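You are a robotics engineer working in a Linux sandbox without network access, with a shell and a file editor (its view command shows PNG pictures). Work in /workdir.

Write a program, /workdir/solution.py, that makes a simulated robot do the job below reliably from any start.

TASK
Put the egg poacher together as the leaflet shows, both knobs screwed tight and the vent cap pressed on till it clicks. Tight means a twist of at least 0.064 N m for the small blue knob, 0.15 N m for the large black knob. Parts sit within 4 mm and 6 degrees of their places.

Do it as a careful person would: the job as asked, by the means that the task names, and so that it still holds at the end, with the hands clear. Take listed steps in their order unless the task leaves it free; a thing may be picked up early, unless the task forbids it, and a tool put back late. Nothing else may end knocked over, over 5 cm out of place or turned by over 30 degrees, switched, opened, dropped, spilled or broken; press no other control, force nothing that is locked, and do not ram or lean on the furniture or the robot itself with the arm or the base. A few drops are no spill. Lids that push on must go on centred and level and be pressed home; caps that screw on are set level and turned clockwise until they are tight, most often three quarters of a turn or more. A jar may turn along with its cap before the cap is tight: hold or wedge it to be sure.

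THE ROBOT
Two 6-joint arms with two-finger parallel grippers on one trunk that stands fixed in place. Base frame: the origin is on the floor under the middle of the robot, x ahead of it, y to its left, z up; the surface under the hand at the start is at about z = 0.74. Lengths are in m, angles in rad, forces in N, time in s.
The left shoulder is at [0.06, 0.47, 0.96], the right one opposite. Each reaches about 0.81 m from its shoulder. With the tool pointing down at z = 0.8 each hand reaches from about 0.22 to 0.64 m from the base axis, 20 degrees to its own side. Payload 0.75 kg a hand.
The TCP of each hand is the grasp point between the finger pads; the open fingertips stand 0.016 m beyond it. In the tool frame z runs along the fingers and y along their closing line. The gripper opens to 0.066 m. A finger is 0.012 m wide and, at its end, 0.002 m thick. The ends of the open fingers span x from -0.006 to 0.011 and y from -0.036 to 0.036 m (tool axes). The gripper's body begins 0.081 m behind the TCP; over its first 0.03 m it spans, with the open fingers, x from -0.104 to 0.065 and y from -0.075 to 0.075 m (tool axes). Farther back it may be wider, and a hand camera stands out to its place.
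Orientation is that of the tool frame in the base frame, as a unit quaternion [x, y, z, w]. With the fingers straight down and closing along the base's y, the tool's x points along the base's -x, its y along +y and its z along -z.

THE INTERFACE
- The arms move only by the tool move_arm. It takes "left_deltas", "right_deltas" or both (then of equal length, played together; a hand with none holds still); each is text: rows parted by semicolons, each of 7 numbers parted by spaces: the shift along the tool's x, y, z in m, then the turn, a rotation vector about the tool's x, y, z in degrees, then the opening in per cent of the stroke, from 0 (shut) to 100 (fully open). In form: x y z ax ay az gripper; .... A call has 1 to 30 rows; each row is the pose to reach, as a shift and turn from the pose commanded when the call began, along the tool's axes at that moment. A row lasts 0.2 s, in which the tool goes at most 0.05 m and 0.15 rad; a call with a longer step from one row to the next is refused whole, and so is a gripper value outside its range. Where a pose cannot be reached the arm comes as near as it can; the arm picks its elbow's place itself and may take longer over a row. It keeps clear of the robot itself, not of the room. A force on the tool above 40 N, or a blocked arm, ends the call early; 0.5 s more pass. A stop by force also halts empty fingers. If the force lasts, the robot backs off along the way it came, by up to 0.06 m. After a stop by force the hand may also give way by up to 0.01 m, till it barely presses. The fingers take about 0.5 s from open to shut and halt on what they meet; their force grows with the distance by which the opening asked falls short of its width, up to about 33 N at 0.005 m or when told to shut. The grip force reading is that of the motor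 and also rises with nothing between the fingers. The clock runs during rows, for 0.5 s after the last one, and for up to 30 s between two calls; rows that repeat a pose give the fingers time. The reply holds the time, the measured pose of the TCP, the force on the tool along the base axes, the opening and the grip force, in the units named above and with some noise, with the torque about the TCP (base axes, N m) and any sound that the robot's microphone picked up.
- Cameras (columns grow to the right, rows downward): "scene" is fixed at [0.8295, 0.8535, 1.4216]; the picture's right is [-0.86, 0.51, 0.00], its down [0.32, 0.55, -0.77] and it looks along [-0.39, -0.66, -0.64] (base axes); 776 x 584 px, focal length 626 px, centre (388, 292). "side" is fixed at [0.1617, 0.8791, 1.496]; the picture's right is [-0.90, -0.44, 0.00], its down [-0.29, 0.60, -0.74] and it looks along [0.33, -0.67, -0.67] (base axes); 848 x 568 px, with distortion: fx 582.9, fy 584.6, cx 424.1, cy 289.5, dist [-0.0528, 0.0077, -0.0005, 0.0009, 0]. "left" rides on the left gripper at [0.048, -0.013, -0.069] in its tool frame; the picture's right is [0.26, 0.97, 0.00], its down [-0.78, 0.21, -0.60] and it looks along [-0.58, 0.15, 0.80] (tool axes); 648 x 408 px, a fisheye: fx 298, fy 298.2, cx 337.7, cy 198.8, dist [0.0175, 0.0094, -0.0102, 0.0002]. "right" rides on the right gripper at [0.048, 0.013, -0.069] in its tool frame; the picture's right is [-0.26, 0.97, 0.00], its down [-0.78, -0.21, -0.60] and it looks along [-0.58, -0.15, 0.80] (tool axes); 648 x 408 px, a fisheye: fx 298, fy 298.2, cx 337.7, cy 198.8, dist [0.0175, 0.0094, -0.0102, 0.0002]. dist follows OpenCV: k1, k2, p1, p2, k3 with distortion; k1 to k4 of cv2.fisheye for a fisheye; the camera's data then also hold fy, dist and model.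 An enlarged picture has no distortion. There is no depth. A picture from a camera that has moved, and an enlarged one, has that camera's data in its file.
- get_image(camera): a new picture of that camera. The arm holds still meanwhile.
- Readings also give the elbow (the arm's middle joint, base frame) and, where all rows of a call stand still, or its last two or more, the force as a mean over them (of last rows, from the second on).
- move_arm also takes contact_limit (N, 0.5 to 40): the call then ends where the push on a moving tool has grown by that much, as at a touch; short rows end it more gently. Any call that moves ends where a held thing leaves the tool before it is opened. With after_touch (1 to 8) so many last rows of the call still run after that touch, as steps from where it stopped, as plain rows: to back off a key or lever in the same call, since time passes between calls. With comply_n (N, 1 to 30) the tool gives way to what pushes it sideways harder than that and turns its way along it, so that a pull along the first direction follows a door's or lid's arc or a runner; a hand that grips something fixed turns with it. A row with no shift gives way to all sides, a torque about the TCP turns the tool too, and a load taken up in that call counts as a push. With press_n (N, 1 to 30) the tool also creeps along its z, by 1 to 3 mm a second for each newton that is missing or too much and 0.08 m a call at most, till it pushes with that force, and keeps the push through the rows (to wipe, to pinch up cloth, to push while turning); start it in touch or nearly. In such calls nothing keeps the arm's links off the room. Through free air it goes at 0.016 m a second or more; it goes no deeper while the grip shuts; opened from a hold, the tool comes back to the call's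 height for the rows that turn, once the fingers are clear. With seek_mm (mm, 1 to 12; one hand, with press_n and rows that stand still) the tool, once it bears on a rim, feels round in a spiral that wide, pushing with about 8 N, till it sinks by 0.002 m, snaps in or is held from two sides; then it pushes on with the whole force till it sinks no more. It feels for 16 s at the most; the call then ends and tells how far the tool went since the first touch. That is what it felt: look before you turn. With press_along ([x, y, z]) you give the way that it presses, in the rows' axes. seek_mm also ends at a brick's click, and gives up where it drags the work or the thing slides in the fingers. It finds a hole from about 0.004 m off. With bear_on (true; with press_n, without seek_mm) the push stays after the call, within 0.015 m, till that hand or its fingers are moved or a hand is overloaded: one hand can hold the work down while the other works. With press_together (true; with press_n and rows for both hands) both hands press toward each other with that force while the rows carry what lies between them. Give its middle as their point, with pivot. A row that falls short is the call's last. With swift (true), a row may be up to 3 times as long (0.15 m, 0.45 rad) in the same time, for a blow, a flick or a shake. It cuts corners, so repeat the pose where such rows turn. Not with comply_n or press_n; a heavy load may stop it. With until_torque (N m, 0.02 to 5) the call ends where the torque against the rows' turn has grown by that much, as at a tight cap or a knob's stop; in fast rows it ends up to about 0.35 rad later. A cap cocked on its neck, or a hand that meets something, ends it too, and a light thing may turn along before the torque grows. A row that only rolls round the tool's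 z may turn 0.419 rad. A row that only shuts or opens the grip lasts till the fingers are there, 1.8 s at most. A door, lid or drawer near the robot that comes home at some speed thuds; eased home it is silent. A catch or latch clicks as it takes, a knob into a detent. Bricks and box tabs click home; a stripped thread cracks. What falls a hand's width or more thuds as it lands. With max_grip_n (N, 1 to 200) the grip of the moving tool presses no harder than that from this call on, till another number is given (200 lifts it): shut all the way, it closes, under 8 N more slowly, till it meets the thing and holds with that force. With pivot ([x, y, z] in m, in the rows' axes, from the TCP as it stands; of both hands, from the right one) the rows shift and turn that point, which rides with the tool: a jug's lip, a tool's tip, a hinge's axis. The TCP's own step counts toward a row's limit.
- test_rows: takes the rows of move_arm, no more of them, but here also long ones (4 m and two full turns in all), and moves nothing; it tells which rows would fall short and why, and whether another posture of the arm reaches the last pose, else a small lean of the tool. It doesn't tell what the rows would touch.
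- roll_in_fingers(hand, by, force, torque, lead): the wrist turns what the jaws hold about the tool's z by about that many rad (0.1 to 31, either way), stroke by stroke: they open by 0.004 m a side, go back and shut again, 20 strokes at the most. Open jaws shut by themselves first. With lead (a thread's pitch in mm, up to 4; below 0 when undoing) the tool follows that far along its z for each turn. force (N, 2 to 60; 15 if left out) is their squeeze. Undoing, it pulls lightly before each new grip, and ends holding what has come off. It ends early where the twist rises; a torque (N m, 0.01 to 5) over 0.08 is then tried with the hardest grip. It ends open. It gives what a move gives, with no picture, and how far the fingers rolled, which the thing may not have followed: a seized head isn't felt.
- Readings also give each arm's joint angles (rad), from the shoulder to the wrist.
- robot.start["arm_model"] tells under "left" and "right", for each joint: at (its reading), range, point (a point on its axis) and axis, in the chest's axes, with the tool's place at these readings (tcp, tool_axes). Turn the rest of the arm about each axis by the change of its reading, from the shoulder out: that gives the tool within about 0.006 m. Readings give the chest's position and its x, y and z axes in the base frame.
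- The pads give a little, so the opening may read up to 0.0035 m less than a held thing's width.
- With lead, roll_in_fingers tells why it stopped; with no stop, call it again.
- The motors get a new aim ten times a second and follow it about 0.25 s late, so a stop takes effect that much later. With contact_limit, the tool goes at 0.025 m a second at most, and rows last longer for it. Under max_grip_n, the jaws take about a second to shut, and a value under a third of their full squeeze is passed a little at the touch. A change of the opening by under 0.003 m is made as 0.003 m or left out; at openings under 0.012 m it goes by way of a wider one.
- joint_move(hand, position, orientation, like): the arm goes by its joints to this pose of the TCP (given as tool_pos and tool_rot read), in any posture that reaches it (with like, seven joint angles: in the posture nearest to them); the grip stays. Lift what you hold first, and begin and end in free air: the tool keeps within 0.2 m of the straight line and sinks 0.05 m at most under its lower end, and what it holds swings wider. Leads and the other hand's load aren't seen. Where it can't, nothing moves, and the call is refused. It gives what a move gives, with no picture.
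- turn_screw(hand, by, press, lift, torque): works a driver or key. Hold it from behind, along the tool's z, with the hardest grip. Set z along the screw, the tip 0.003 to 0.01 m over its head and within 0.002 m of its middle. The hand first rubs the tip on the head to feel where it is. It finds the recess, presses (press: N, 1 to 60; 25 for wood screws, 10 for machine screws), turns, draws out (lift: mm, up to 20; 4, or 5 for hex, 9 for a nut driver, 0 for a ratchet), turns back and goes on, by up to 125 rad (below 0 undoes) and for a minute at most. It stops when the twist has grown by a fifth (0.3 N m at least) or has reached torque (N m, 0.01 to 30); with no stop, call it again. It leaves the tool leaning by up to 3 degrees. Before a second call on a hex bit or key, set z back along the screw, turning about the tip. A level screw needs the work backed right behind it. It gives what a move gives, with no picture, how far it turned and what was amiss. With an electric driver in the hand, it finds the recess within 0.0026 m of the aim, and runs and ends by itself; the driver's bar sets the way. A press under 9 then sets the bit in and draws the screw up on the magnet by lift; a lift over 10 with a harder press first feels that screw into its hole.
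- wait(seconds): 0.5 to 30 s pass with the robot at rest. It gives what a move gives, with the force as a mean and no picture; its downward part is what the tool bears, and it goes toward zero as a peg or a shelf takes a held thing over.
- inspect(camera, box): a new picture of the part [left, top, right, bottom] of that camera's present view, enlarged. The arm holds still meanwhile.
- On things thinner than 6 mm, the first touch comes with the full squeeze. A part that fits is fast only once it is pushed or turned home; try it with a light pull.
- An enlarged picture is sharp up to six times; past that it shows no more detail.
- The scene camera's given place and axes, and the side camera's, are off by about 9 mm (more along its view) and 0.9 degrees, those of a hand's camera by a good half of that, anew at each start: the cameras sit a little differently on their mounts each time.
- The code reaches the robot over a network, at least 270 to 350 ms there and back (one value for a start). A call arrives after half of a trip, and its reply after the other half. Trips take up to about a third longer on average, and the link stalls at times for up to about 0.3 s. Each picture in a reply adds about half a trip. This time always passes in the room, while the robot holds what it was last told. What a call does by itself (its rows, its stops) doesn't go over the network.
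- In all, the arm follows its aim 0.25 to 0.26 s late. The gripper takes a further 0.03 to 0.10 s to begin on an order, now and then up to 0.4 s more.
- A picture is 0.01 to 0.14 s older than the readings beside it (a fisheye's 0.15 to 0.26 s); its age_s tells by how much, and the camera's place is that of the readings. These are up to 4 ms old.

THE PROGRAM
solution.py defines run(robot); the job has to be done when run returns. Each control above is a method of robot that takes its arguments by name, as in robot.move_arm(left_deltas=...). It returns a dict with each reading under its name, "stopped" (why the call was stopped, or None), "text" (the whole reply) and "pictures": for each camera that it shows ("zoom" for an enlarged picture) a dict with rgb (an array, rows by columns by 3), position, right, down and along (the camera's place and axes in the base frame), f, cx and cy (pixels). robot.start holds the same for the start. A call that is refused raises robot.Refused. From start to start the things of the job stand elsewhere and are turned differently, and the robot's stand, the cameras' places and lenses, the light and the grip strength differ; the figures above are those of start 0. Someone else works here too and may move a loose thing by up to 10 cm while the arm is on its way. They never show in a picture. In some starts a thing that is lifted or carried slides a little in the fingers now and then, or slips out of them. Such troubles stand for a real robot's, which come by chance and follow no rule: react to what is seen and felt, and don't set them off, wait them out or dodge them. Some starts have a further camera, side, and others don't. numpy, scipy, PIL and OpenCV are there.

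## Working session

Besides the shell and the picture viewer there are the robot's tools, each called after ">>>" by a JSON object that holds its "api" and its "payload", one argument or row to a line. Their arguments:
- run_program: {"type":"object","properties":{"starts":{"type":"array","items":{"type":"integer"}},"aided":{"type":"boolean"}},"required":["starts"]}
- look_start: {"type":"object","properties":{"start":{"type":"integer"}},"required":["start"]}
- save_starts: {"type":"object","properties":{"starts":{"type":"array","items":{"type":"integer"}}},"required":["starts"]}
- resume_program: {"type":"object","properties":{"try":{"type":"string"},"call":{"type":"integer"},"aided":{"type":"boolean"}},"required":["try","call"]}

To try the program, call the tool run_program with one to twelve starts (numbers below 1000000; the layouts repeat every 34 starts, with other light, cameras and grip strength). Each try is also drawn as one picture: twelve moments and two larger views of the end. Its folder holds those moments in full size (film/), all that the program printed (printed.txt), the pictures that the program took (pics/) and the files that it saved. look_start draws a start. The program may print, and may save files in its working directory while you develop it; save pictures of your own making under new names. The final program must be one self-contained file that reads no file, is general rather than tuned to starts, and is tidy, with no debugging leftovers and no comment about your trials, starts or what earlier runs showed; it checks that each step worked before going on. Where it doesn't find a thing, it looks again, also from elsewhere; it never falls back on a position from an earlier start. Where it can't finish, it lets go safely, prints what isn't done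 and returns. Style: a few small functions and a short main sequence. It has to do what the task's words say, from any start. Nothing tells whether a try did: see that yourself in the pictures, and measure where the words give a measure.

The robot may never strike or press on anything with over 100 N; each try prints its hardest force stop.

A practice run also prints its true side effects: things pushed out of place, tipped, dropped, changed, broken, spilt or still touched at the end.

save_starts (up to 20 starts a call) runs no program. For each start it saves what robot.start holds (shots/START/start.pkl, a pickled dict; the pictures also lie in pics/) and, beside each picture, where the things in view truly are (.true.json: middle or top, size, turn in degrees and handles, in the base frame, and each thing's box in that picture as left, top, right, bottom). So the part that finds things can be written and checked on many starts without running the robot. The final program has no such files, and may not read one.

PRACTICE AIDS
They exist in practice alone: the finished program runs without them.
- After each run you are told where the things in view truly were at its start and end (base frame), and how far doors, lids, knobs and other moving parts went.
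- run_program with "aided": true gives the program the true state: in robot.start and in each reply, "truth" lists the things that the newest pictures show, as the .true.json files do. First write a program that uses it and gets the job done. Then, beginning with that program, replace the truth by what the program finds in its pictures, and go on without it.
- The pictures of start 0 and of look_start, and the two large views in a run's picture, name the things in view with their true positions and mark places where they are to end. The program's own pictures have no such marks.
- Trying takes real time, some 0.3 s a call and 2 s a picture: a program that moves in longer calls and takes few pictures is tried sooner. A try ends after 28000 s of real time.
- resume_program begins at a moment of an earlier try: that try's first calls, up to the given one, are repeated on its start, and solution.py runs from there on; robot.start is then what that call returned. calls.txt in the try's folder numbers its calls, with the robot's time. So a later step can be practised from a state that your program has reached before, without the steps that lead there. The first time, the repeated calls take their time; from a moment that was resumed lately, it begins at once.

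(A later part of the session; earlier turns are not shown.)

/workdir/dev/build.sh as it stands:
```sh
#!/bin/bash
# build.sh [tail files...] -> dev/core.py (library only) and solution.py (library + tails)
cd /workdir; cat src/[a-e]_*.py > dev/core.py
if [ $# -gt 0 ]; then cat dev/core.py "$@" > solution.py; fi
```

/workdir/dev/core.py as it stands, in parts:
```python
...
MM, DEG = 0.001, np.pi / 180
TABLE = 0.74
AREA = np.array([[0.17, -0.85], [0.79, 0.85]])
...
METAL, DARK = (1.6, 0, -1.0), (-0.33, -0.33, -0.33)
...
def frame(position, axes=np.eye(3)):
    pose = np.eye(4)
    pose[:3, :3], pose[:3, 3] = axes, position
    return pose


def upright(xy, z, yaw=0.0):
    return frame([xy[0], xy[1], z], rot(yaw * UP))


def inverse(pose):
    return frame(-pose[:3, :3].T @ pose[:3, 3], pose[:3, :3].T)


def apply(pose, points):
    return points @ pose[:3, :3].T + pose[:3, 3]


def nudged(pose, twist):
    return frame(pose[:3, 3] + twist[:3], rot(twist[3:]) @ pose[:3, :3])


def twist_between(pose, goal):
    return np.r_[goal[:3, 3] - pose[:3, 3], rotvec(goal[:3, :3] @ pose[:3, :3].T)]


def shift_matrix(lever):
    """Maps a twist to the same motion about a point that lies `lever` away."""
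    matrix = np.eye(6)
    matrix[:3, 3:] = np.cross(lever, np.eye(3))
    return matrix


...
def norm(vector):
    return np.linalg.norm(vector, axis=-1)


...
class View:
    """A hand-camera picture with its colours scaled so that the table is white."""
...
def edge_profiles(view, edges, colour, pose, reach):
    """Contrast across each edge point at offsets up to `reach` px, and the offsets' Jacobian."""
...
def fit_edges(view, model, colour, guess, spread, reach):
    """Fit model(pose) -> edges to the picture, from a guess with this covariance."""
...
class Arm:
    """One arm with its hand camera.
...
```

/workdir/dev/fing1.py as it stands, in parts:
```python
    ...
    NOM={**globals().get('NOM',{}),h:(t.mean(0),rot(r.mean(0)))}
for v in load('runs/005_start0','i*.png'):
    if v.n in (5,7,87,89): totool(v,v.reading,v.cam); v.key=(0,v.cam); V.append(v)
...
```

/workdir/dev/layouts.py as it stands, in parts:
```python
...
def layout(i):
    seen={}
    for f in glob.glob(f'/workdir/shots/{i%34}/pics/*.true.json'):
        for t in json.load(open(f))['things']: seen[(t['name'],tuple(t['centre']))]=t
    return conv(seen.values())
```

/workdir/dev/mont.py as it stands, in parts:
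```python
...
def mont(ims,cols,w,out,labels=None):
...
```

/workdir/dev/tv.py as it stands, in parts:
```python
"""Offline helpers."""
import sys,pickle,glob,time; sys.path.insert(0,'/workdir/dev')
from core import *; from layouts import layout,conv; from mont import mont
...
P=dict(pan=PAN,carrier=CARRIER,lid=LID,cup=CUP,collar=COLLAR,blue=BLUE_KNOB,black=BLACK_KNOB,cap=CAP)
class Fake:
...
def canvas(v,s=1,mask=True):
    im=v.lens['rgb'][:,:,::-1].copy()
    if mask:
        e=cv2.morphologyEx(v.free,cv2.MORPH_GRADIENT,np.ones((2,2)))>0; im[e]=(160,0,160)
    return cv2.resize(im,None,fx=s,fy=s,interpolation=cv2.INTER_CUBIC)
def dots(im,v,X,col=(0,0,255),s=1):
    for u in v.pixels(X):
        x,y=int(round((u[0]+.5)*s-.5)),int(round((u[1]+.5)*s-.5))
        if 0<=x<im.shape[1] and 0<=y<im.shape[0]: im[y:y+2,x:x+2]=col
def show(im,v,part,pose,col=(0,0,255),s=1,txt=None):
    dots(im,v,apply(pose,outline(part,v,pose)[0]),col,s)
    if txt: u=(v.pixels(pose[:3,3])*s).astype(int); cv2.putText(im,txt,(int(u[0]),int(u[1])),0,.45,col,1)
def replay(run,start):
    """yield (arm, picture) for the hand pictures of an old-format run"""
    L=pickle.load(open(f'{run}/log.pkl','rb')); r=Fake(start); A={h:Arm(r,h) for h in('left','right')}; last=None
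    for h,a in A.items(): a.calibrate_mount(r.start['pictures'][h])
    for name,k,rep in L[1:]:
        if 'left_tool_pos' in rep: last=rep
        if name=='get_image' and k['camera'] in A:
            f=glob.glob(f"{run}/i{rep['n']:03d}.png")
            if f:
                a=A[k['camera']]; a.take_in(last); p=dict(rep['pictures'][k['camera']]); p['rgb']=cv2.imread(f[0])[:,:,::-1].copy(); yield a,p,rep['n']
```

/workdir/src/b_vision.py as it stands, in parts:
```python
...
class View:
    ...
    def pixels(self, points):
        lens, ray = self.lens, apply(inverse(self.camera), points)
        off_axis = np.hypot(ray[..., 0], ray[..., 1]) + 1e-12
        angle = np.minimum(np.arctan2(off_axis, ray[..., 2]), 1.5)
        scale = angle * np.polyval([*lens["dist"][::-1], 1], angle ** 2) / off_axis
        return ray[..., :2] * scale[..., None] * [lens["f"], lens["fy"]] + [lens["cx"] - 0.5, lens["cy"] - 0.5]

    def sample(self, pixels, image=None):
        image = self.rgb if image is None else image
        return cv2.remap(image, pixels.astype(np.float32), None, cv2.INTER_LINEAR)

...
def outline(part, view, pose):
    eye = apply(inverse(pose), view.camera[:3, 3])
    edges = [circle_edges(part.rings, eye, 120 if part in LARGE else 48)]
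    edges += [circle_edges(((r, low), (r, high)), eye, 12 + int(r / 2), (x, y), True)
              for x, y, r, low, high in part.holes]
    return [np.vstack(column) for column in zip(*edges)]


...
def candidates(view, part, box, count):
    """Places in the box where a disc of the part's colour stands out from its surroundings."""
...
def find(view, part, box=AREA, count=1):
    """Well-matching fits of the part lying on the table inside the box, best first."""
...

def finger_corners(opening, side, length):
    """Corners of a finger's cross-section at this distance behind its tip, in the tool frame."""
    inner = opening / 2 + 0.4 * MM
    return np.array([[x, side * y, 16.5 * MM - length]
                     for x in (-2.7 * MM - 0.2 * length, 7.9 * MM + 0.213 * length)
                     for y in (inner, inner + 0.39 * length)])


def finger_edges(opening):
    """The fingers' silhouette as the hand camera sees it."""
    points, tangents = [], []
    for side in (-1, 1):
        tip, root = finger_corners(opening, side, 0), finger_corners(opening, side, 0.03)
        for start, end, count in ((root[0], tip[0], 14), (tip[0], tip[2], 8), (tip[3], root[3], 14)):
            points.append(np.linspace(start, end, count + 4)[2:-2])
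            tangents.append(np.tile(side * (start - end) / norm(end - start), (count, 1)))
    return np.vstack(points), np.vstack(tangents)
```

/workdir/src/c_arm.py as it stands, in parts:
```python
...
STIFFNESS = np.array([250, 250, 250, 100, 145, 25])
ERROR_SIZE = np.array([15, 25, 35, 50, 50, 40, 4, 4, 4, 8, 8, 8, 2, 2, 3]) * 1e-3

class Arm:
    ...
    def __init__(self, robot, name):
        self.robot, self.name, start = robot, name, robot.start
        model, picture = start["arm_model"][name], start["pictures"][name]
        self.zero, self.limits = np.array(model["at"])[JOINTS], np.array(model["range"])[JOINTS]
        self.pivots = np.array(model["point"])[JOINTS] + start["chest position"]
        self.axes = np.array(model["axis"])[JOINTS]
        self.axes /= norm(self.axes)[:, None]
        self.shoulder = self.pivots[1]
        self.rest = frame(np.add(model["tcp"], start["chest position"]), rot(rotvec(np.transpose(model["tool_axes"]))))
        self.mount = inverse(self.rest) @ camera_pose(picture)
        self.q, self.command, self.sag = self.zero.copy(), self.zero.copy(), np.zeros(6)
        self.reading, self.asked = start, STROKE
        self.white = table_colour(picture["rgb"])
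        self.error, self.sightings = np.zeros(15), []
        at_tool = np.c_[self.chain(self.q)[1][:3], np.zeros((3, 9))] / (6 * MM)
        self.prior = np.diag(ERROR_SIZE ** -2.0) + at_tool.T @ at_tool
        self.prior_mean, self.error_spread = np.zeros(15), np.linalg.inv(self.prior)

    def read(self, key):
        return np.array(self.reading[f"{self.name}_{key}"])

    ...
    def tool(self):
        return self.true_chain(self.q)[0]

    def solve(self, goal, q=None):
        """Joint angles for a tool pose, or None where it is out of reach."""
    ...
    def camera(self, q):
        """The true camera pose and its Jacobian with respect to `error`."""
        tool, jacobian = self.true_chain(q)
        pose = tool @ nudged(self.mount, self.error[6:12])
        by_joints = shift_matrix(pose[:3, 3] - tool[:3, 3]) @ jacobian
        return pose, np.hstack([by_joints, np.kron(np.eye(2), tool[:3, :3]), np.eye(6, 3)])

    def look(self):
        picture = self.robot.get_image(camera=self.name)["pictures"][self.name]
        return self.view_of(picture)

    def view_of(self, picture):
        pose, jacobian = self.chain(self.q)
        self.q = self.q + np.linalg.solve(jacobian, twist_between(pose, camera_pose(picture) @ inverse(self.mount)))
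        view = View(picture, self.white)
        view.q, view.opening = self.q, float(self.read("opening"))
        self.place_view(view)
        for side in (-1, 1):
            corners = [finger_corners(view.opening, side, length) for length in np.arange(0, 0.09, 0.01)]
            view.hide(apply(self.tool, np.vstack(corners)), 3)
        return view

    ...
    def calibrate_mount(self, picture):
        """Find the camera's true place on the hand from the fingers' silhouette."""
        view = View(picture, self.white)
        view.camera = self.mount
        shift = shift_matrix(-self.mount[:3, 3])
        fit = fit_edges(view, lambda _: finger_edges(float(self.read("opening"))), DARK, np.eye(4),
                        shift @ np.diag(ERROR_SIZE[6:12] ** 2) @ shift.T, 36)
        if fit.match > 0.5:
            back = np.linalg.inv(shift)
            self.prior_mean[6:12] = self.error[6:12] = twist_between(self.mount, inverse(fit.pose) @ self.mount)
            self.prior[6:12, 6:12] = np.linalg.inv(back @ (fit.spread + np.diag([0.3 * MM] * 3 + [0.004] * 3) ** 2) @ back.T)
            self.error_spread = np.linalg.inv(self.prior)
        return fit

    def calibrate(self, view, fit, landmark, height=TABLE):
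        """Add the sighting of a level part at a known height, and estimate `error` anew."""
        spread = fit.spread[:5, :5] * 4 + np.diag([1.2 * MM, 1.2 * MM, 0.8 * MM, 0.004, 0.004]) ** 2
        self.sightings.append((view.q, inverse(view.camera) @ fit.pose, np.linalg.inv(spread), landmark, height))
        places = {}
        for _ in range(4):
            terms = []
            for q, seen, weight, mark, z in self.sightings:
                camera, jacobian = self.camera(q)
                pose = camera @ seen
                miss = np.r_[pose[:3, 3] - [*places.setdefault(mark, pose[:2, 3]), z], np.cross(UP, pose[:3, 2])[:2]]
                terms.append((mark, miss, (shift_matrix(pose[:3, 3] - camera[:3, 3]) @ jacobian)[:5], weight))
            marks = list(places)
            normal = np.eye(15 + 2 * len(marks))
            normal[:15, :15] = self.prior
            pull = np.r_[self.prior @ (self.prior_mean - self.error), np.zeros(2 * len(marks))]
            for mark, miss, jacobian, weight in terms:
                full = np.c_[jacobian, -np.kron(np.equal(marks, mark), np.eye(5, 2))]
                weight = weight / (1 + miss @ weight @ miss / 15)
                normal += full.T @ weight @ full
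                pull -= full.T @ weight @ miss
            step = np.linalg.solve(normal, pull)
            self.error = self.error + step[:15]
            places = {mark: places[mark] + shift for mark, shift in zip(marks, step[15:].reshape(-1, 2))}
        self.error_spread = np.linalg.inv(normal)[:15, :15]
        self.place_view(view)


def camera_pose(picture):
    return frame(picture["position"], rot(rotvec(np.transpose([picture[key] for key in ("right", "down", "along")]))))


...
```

View /tmp/a.png

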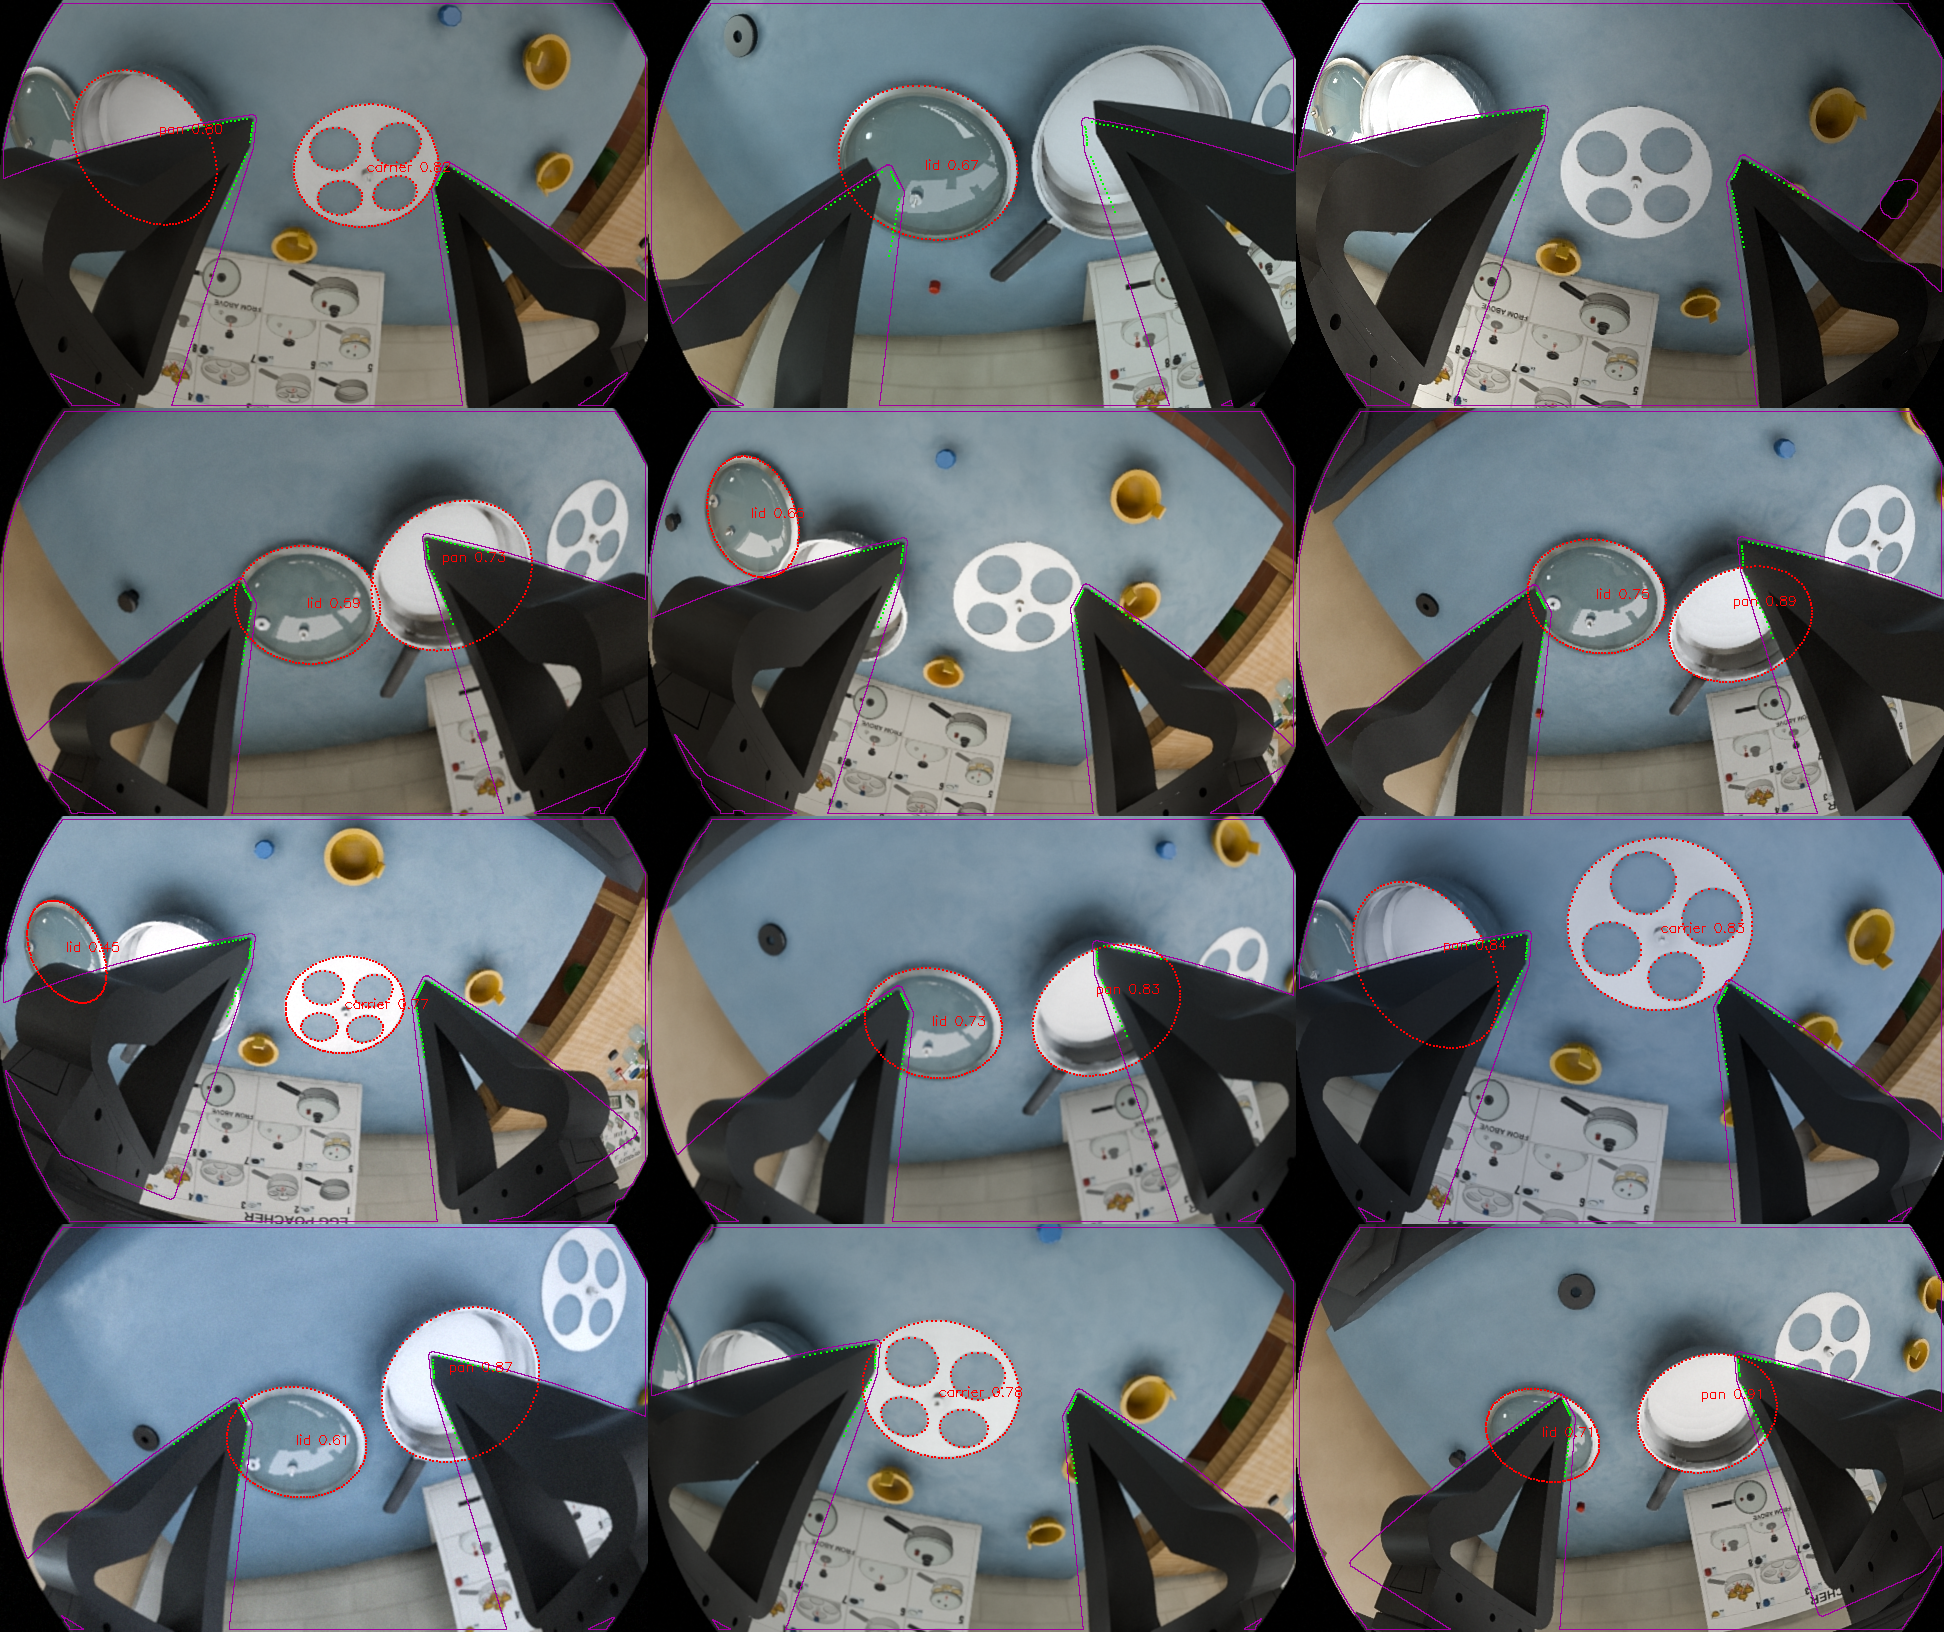

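```bash
cd /workdir; cat > /tmp/t2.py <<'E'
import sys; sys.path.insert(0,'/workdir/dev')
from tv import *
np.set_printoptions(precision=2)
def model(g,op,L=.03,n=14):
    xa,xb,zt,kf,kn,m,th,y0,ky=g; P=[];T=[]
    for s in(-1,1):
        h=op/2+y0
        a,b,c=np.array([xa,s*h,zt]),np.array([xb,s*h,zt]),np.array([xb,s*(h+th),zt])
        ra=a+np.array([-kf,s*ky,-.03])*L/.03; rc=c+np.array([kn,s*m,-.03])*L/.03
        for p,q,k in((ra,a,n),(a,b,8),(c,rc,n)):
            P.append(np.linspace(p,q,k+4)[2:-2]); T.append(np.tile(s*(p-q)/norm(p-q),(k,1)))
    return np.vstack(P),np.vstack(T)
g=np.array([-2.7,7.9,16.5,6,6.4,11.8,0,.4,0])*MM
V=[]
for s in range(34):
    r=Fake(s)
    for h in('left','right'):
        a=Arm(r,h); v=View(r.start['pictures'][h],a.white); v.camera=a.mount; v.key=(s,h); v.op=.066; V.append(v)
for a,p,n in replay('runs/005_start0',0):
    if n in(5,7,87,89): v=View(p,a.white); v.camera=a.mount; v.key=(0,a.name); v.op=float(a.read('opening')); V.append(v); print(n,v.key,v.op)
def prior(v):
    R=v.camera[:3,:3]; S=np.zeros((6,6)); S[:3,:3]=R@np.diag([.0035,.0035,.007])**2@R.T; S[3:,3:]=np.eye(3)*.008**2
    sh=shift_matrix(-v.camera[:3,3]); return sh@S@sh.T
F={}
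for rnd in range(4):
    for v in V[:68]:
        F[v.key]=fit_edges(v,lambda _:model(g,v.op),DARK,np.eye(4),prior(v),45)
    ms=np.array([f.match for f in F.values()]); print('match',np.percentile(ms,[0,5,50,100]))
    keys=list(F); n=9+6*len(keys)
    for it in range(4):
        H=np.zeros((n,n)); b=np.zeros(n); H[:9,:9]=np.diag(1/np.array([.003]*3+[.01]*3+[.002,.001,.003])**2)
        for i,k in enumerate(keys):
            W=np.linalg.inv(prior(V[i])); j=slice(9+6*i,15+6*i); H[j,j]+=W; b[j]-=W@twist_between(np.eye(4),F[k].pose)
        for v in V:
            f=F[v.key]
            if f.match<.5: continue
            c,J,sh=edge_profiles(v,model(g,v.op),DARK,f.pose,4); pk=c[:,1:-1].argmax(1)+1; r=np.arange(len(pk)); a0,a1,a2=c[r,pk-1],c[r,pk],c[r,pk+1]
            miss=(pk-8)*.5+(a2-a0)/(4*(2*a1-a0-a2)+1e-9); ok=(a1>.1)&(a1>=a0)&(a1>=a2); miss=np.where(ok,miss,0); w=ok/(1+miss**2)/4
            X0=model(g,v.op)[0]; G=np.stack([(((model(g+1e-6*e,v.op)[0]-X0)/1e-6)*J[:,:3]).sum(1) for e in np.eye(9)],1)
            i=keys.index(v.key); ix=np.r_[0:9,9+6*i:15+6*i]; A=np.c_[G,J]; H[np.ix_(ix,ix)]+=A.T*w@A; b[ix]+=A.T@(w*miss)
        x=np.linalg.solve(H,b); g=g+x[:9]
        for i,k in enumerate(keys): F[k].pose=nudged(F[k].pose,x[9+6*i:15+6*i])
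    print(g*1000,np.sqrt(np.diag(np.linalg.inv(H)))[:9]*1000)
D=np.array([np.r_[V[i].camera[:3,:3].T@twist_between(V[i].camera,inverse(F[k].pose)@V[i].camera)[:3],twist_between(V[i].camera,inverse(F[k].pose)@V[i].camera)[3:]] for i,k in enumerate(keys)])
print(np.percentile(D*1000,[0,16,50,84,100],axis=0))
ims=[]
for v in [V[i] for i in np.argsort(ms)[:2]]+[V[4],V[-1]]:
    im=canvas(v,2,False); dots(im,v,apply(F[v.key].pose,model(g,v.op,.06,40)[0]),(0,255,0),2); ims.append(im[120:700,200:1100])
mont(ims,2,900,'/tmp/a.png')
E
python3 /tmp/t2.py
```

```text
5 (0, 'left') 0.0461
7 (0, 'left') 0.026
87 (0, 'right') 0.0461
89 (0, 'right') 0.026
match [0.59 0.61 0.68 0.78]
[-1.4   8.42 15.8  10.51  6.1  12.75  1.93 -0.1   2.8 ] [0.6  0.6  0.75 0.34 0.26 0.77 0.55 0.13 0.16]
match [0.77 0.81 0.89 0.96]
[-1.41  8.41 15.81 10.51  6.1  12.76  1.93 -0.09  2.8 ] [0.6  0.6  0.75 0.34 0.26 0.77 0.55 0.13 0.16]
match [0.77 0.81 0.89 0.96]
[-1.41  8.41 15.81 10.51  6.1  12.76  1.93 -0.09  2.8 ] [0.6  0.6  0.75 0.34 0.26 0.77 0.55 0.13 0.16]
match [0.77 0.81 0.89 0.96]
[-1.41  8.41 15.81 10.51  6.1  12.76  1.93 -0.09  2.8 ] [0.6  0.6  0.75 0.34 0.26 0.77 0.55 0.13 0.16]
[[ -7.29  -8.11 -20.5  -10.26  -4.16  -9.12]
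 [ -3.51  -3.4   -6.74  -2.67  -1.83  -5.34]
 [  0.54   0.22  -0.39   0.64  -0.34  -0.48]
 [  3.73   3.1    7.33   3.25   1.79   3.07]
 [  7.91   6.21  14.36   7.46   4.28  11.8 ]]
```

View /tmp/a.png

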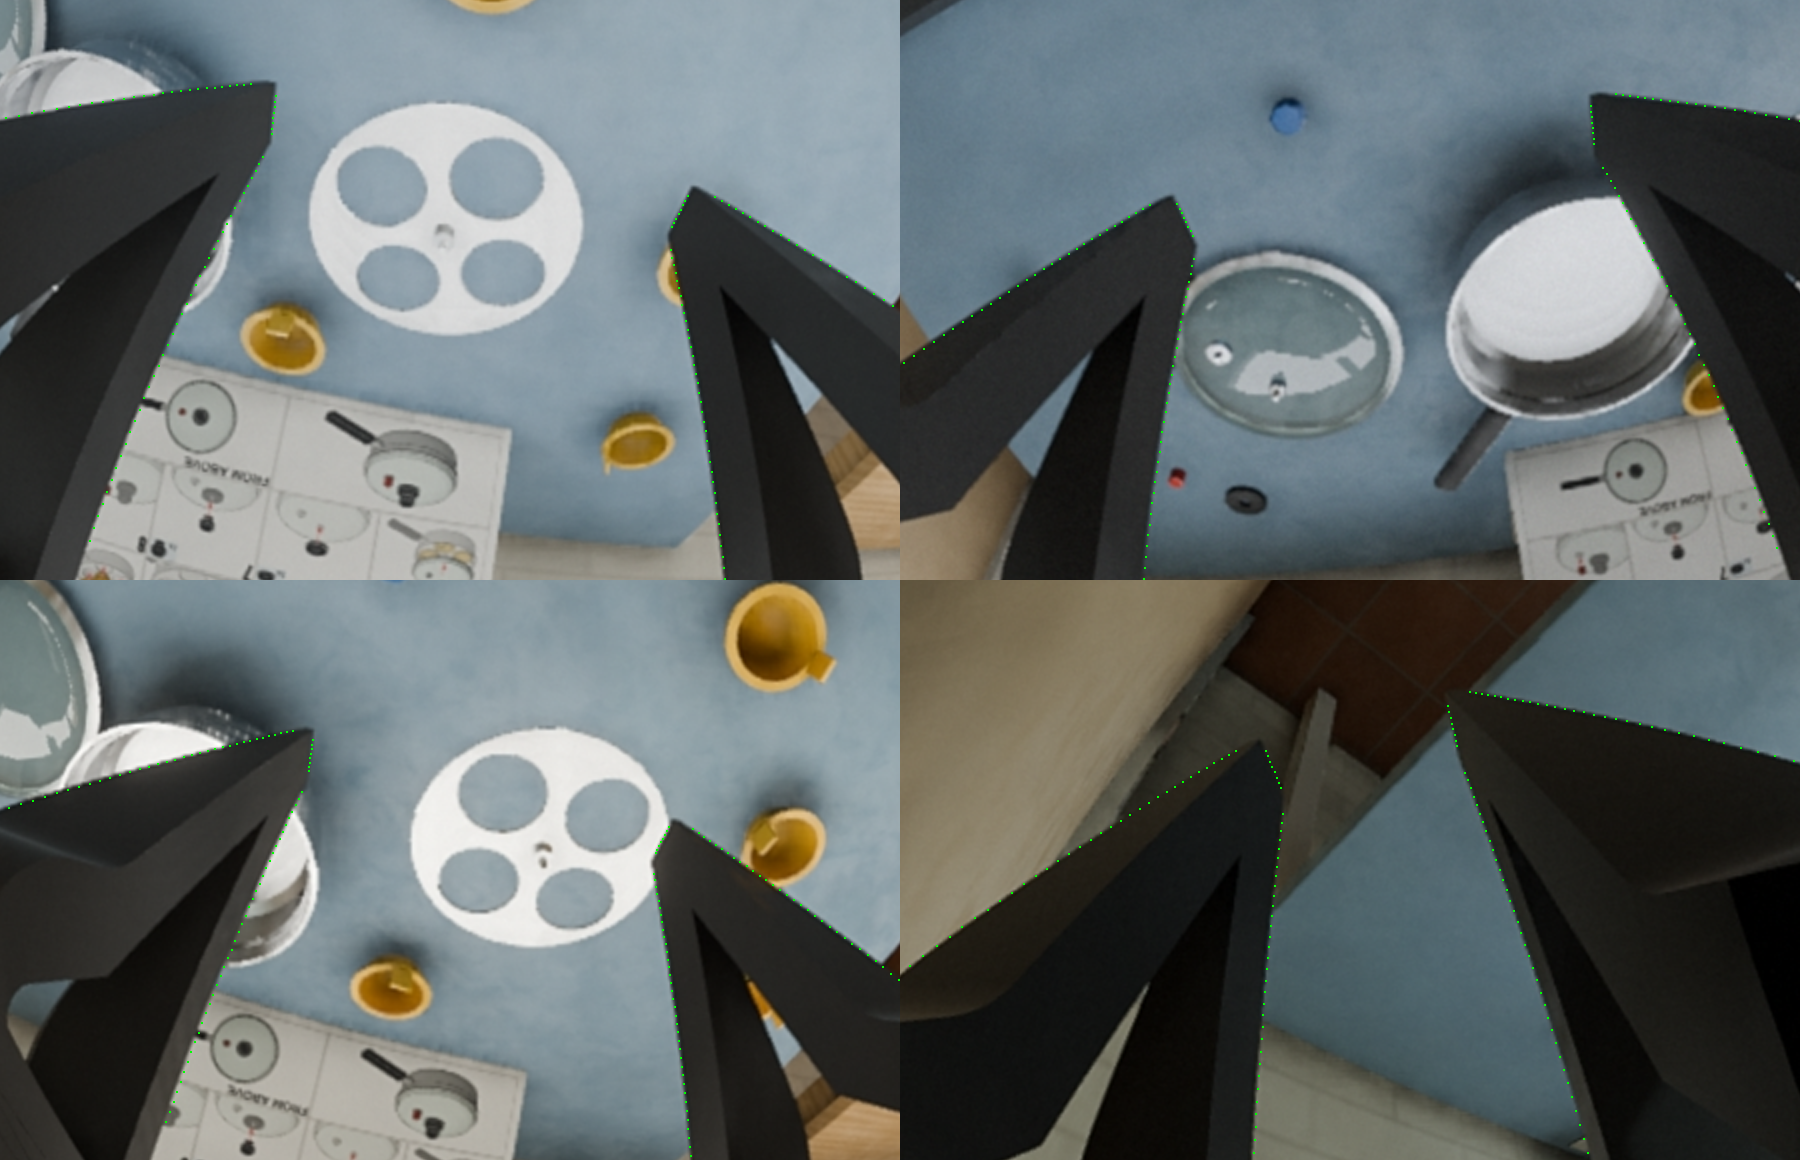

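```bash
cd /workdir; python3 - <<'E'
import re
p='src/b_vision.py'; s=open(p).read()
i=s.index('def finger_corners')
s=s[:i]+'''def finger_corners(opening, side, length):
    """A finger's cross-section at this distance behind its tip, in the tool frame."""
    tip = np.array([[-1.4, 0, 15.8], [8.4, 0, 15.8], [8.4, 1.9, 15.8], [-1.4, 1.9, 15.8]]) * MM
    taper = np.array([[-0.35, 0.093, -1], [0.2, 0.093, -1], [0.203, 0.425, -1], [-0.2, 0.425, -1]])
    return (tip + length * taper + [0, opening / 2, 0]) * [1, side, 1]


def finger_edges(opening):
    """The fingers' silhouette as the hand camera sees it."""
    points, tangents = [], []
    for side in (-1, 1):
        tip, root = finger_corners(opening, side, 0), finger_corners(opening, side, 0.03)
        for start, end, count in ((root[0], tip[0], 14), (tip[0], tip[1], 8), (tip[2], root[2], 14)):
            points.append(np.linspace(start, end, count + 4)[2:-2])
            tangents.append(np.tile(side * (start - end) / norm(end - start), (count, 1)))
    return np.vstack(points), np.vstack(tangents)


'''
open(p,'w').write(s)
p='src/c_arm.py'; s=open(p).read()
s=s.replace("ERROR_SIZE = np.array([15, 25, 35, 50, 50, 40, 4, 4, 4, 8, 8, 8, 2, 2, 3]) * 1e-3","ERROR_SIZE = np.array([15, 25, 35, 50, 50, 40, 0.7, 0.3, 0.5, 6, 6, 6, 2, 2, 3]) * 1e-3")
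s=s.replace("self.mount = inverse(self.rest) @ camera_pose(picture)","self.stated_mount = self.mount = inverse(self.rest) @ camera_pose(picture)")
s=s.replace("self.prior_mean, self.error_spread = np.zeros(15), np.linalg.inv(self.prior)","self.error_spread = np.linalg.inv(self.prior)")
s=s.replace("camera_pose(picture) @ inverse(self.mount)))","camera_pose(picture) @ inverse(self.stated_mount)))")
s=s.replace("self.prior @ (self.prior_mean - self.error)","-self.prior @ self.error")
i=s.index('        pose = tool @ nudged(self.mount'); j=s.index('    def look(self)')
s=s[:i]+'''        pose = tool @ nudged(np.eye(4), self.error[6:12]) @ self.mount
        at_tool = np.hstack([jacobian, np.kron(np.eye(2), tool[:3, :3]), np.eye(6, 3)])
        return pose, shift_matrix(pose[:3, 3] - tool[:3, 3]) @ at_tool

'''+s[j:]
i=s.index('        view = View(picture, self.white)\n        view.camera = self.mount'); j=s.index('    def calibrate(self')
s=s[:i]+'''        guess = inverse(self.stated_mount)
        shift = shift_matrix(guess[:3, 3])
        spread = shift @ np.diag([3.5 * MM, 3.5 * MM, 7 * MM, 0.008, 0.008, 0.008]) ** 2 @ shift.T
        edges = finger_edges(float(self.read("opening")))
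        fit = fit_edges(View(picture, self.white), lambda _: edges, DARK, guess, spread, 45)
        self.mount = inverse(fit.pose)
        return fit.match > 0.7

'''+s[j:]
open(p,'w').write(s)
E
dev/build.sh; cat > /tmp/t1.py <<'E'
import sys; sys.path.insert(0,'/workdir/dev')
from tv import *
ims=[];M=[];T=time.time();res={n:[] for n in('pan','carrier','lid')}
for s in range(34):
    r=Fake(s); lay=layout(s)
    for h in('left','right'):
        a=Arm(r,h); p=r.start['pictures'][h]; M.append(a.calibrate_mount(p))
        v=a.view_of(p); im=canvas(v); bad=0
        for n in res:
            c=[x[1] for x in lay if x[0]==n][0]; got=0
            for k,f in enumerate(find(v,P[n])):
                res[n].append((s,h=='left',f.shown,f.match,norm(f.xy-c)*1000,k))
                show(im,v,P[n],f.pose,txt='%s %.2f'%(n,f.match),col=(0,0,255) if f.match>.5 else (0,255,255))
                got|=f.match>.5 and norm(f.xy-c)<.05; bad|=f.match>.5 and norm(f.xy-c)>.05 and f.shown>.5
            X=apply(upright(c,TABLE),outline(P[n],v,upright(c,TABLE))[0]); vis=v.sample(v.pixels(X)[None],v.free).mean()
            if vis>.75 and not got: bad=1; print('miss',s,h,n,candidates(v,P[n],AREA,3)*1000,c*1000,v.rgb.reshape(-1,3)[0]*0+a.white)
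        if bad: ims.append(im)
print(time.time()-T,np.mean(M),len(ims))
for n,R in res.items():
    R=np.array(R); good=R[:,4]<50
    print(n,'true (match,shown)',sorted([(int(x[3]*100),int(x[2]*100)) for x in R[good]])[:15],'\n false',sorted([(int(x[3]*100),int(x[2]*100)) for x in R[~good]])[-8:])
mont(ims[:9],3,600,'/tmp/a.png')
E
python3 /tmp/t1.py
```

```text
miss 1 left carrier [[ 477.5 -212.5]
 [ 497.5   17.5]
 [ 352.5  212.5]] [515. 325.] [ 98. 112. 118.]
miss 1 right carrier [[502.5  32.5]
 [792.5  67.5]
 [562.5 387.5]] [515. 325.] [106. 123. 131.]
miss 2 left carrier [[ 542.5 -192.5]
 [ 512.5  512.5]
 [ 552.5  137.5]] [512. 183.] [131. 149. 157.]
miss 4 right carrier [[ 522.5  -72.5]
 [ 792.5  -52.5]
 [ 317.5 -497.5]] [448. 183.] [128. 159. 187.]
miss 4 right lid [[ 600. -325.]
 [ 255. -840.]
 [ 670.  -90.]] [ 567. -312.] [128. 159. 187.]
miss 6 left carrier [[547.5  -7.5]
 [297.5 557.5]
 [317.5 372.5]] [419. 248.] [125. 144. 157.]
miss 6 right carrier [[ 492.5  -27.5]
 [ 792.5   12.5]
 [ 562.5 -282.5]] [419. 248.] [ 99. 111. 116.]
miss 7 left carrier [[407.5 482.5]
 [482.5 847.5]
 [597.5 177.5]] [515. 125.] [111. 139. 167.]
miss 13 left carrier [[512.5  -7.5]
 [447.5 597.5]
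 [252.5 562.5]] [500. 219.] [119. 142. 155.]
miss 14 left carrier [[ 502.5 -197.5]
 [ 782.5  -52.5]
 [ 387.5  462.5]] [374. 192.] [107. 128. 142.]
miss 14 right carrier [[ 522.5 -122.5]
 [ 442.5  292.5]
 [ 792.5   52.5]] [374. 192.] [113. 132. 146.]
miss 15 left carrier [[502.5 147.5]] [435. 184.] [137. 152. 162.]
miss 15 right carrier [[522.5  -2.5]
 [557.5 532.5]
 [317.5 432.5]] [435. 184.] [118. 133. 142.]
miss 16 left carrier [[ 427.5 -152.5]
 [ 437.5  462.5]
 [ 422.5   97.5]] [536. 127.] [120. 136. 147.]
miss 19 left carrier [[492.5  37.5]
 [792.5 257.5]
 [342.5 272.5]] [315. 353.] [126. 148. 162.]
miss 19 right lid [[ 610. -160.]
 [ 320. -650.]
 [ 510. -155.]] [ 563. -164.] [123. 146. 158.]
miss 20 left lid [[ 545. -185.]
 [ 485.  -15.]
 [ 570.  790.]] [ 525. -172.] [135. 147. 155.]
miss 25 right carrier [[ 567.5  -32.5]
 [ 792.5   -7.5]
 [ 207.5 -702.5]] [440. 212.] [134. 152. 168.]
miss 28 left carrier [[512.5 237.5]
 [402.5 542.5]
 [317.5 847.5]] [451. 260.] [141. 158. 168.]
miss 30 right carrier [[ 512.5 -147.5]
 [ 782.5 -127.5]
 [ 297.5  252.5]] [444. 150.] [121. 142. 161.]
miss 32 right carrier [[ 502.5  112.5]
 [ 297.5 -307.5]
 [ 357.5  262.5]] [515. 325.] [134. 149. 159.]
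miss 33 right pan [[465. -80.]
 [775. -10.]
 [410. 205.]] [490.6 -62.1] [116. 137. 155.]
18.896414518356323 0.9852941176470589 23
pan true (match,shown) [(4, 54), (6, 60), (8, 60), (9, 74), (33, 58), (36, 37), (58, 45), (65, 50), (67, 55), (70, 65), (73, 71), (74, 51), (80, 53), (80, 61), (81, 41)] 
 false [(21, 65), (24, 25), (24, 95), (25, 84), (26, 100), (26, 100), (31, 87), (46, 65)]
carrier true (match,shown) [(61, 68), (63, 70), (68, 59), (73, 93), (73, 100), (74, 96), (74, 100), (74, 100), (75, 94), (75, 100), (76, 92), (77, 60), (77, 84), (77, 94), (77, 100)] 
 false [(25, 62), (26, 42), (26, 63), (26, 87), (30, 94), (31, 77), (31, 100), (32, 91)]
lid true (match,shown) [(2, 57), (11, 80), (13, 95), (16, 70), (19, 55), (20, 35), (20, 41), (26, 59), (33, 79), (36, 51), (37, 100), (41, 82), (43, 32), (45, 64), (47, 29)] 
 false [(26, 71), (27, 49), (28, 44), (49, 55), (51, 65), (62, 40), (62, 73), (64, 64)]
```

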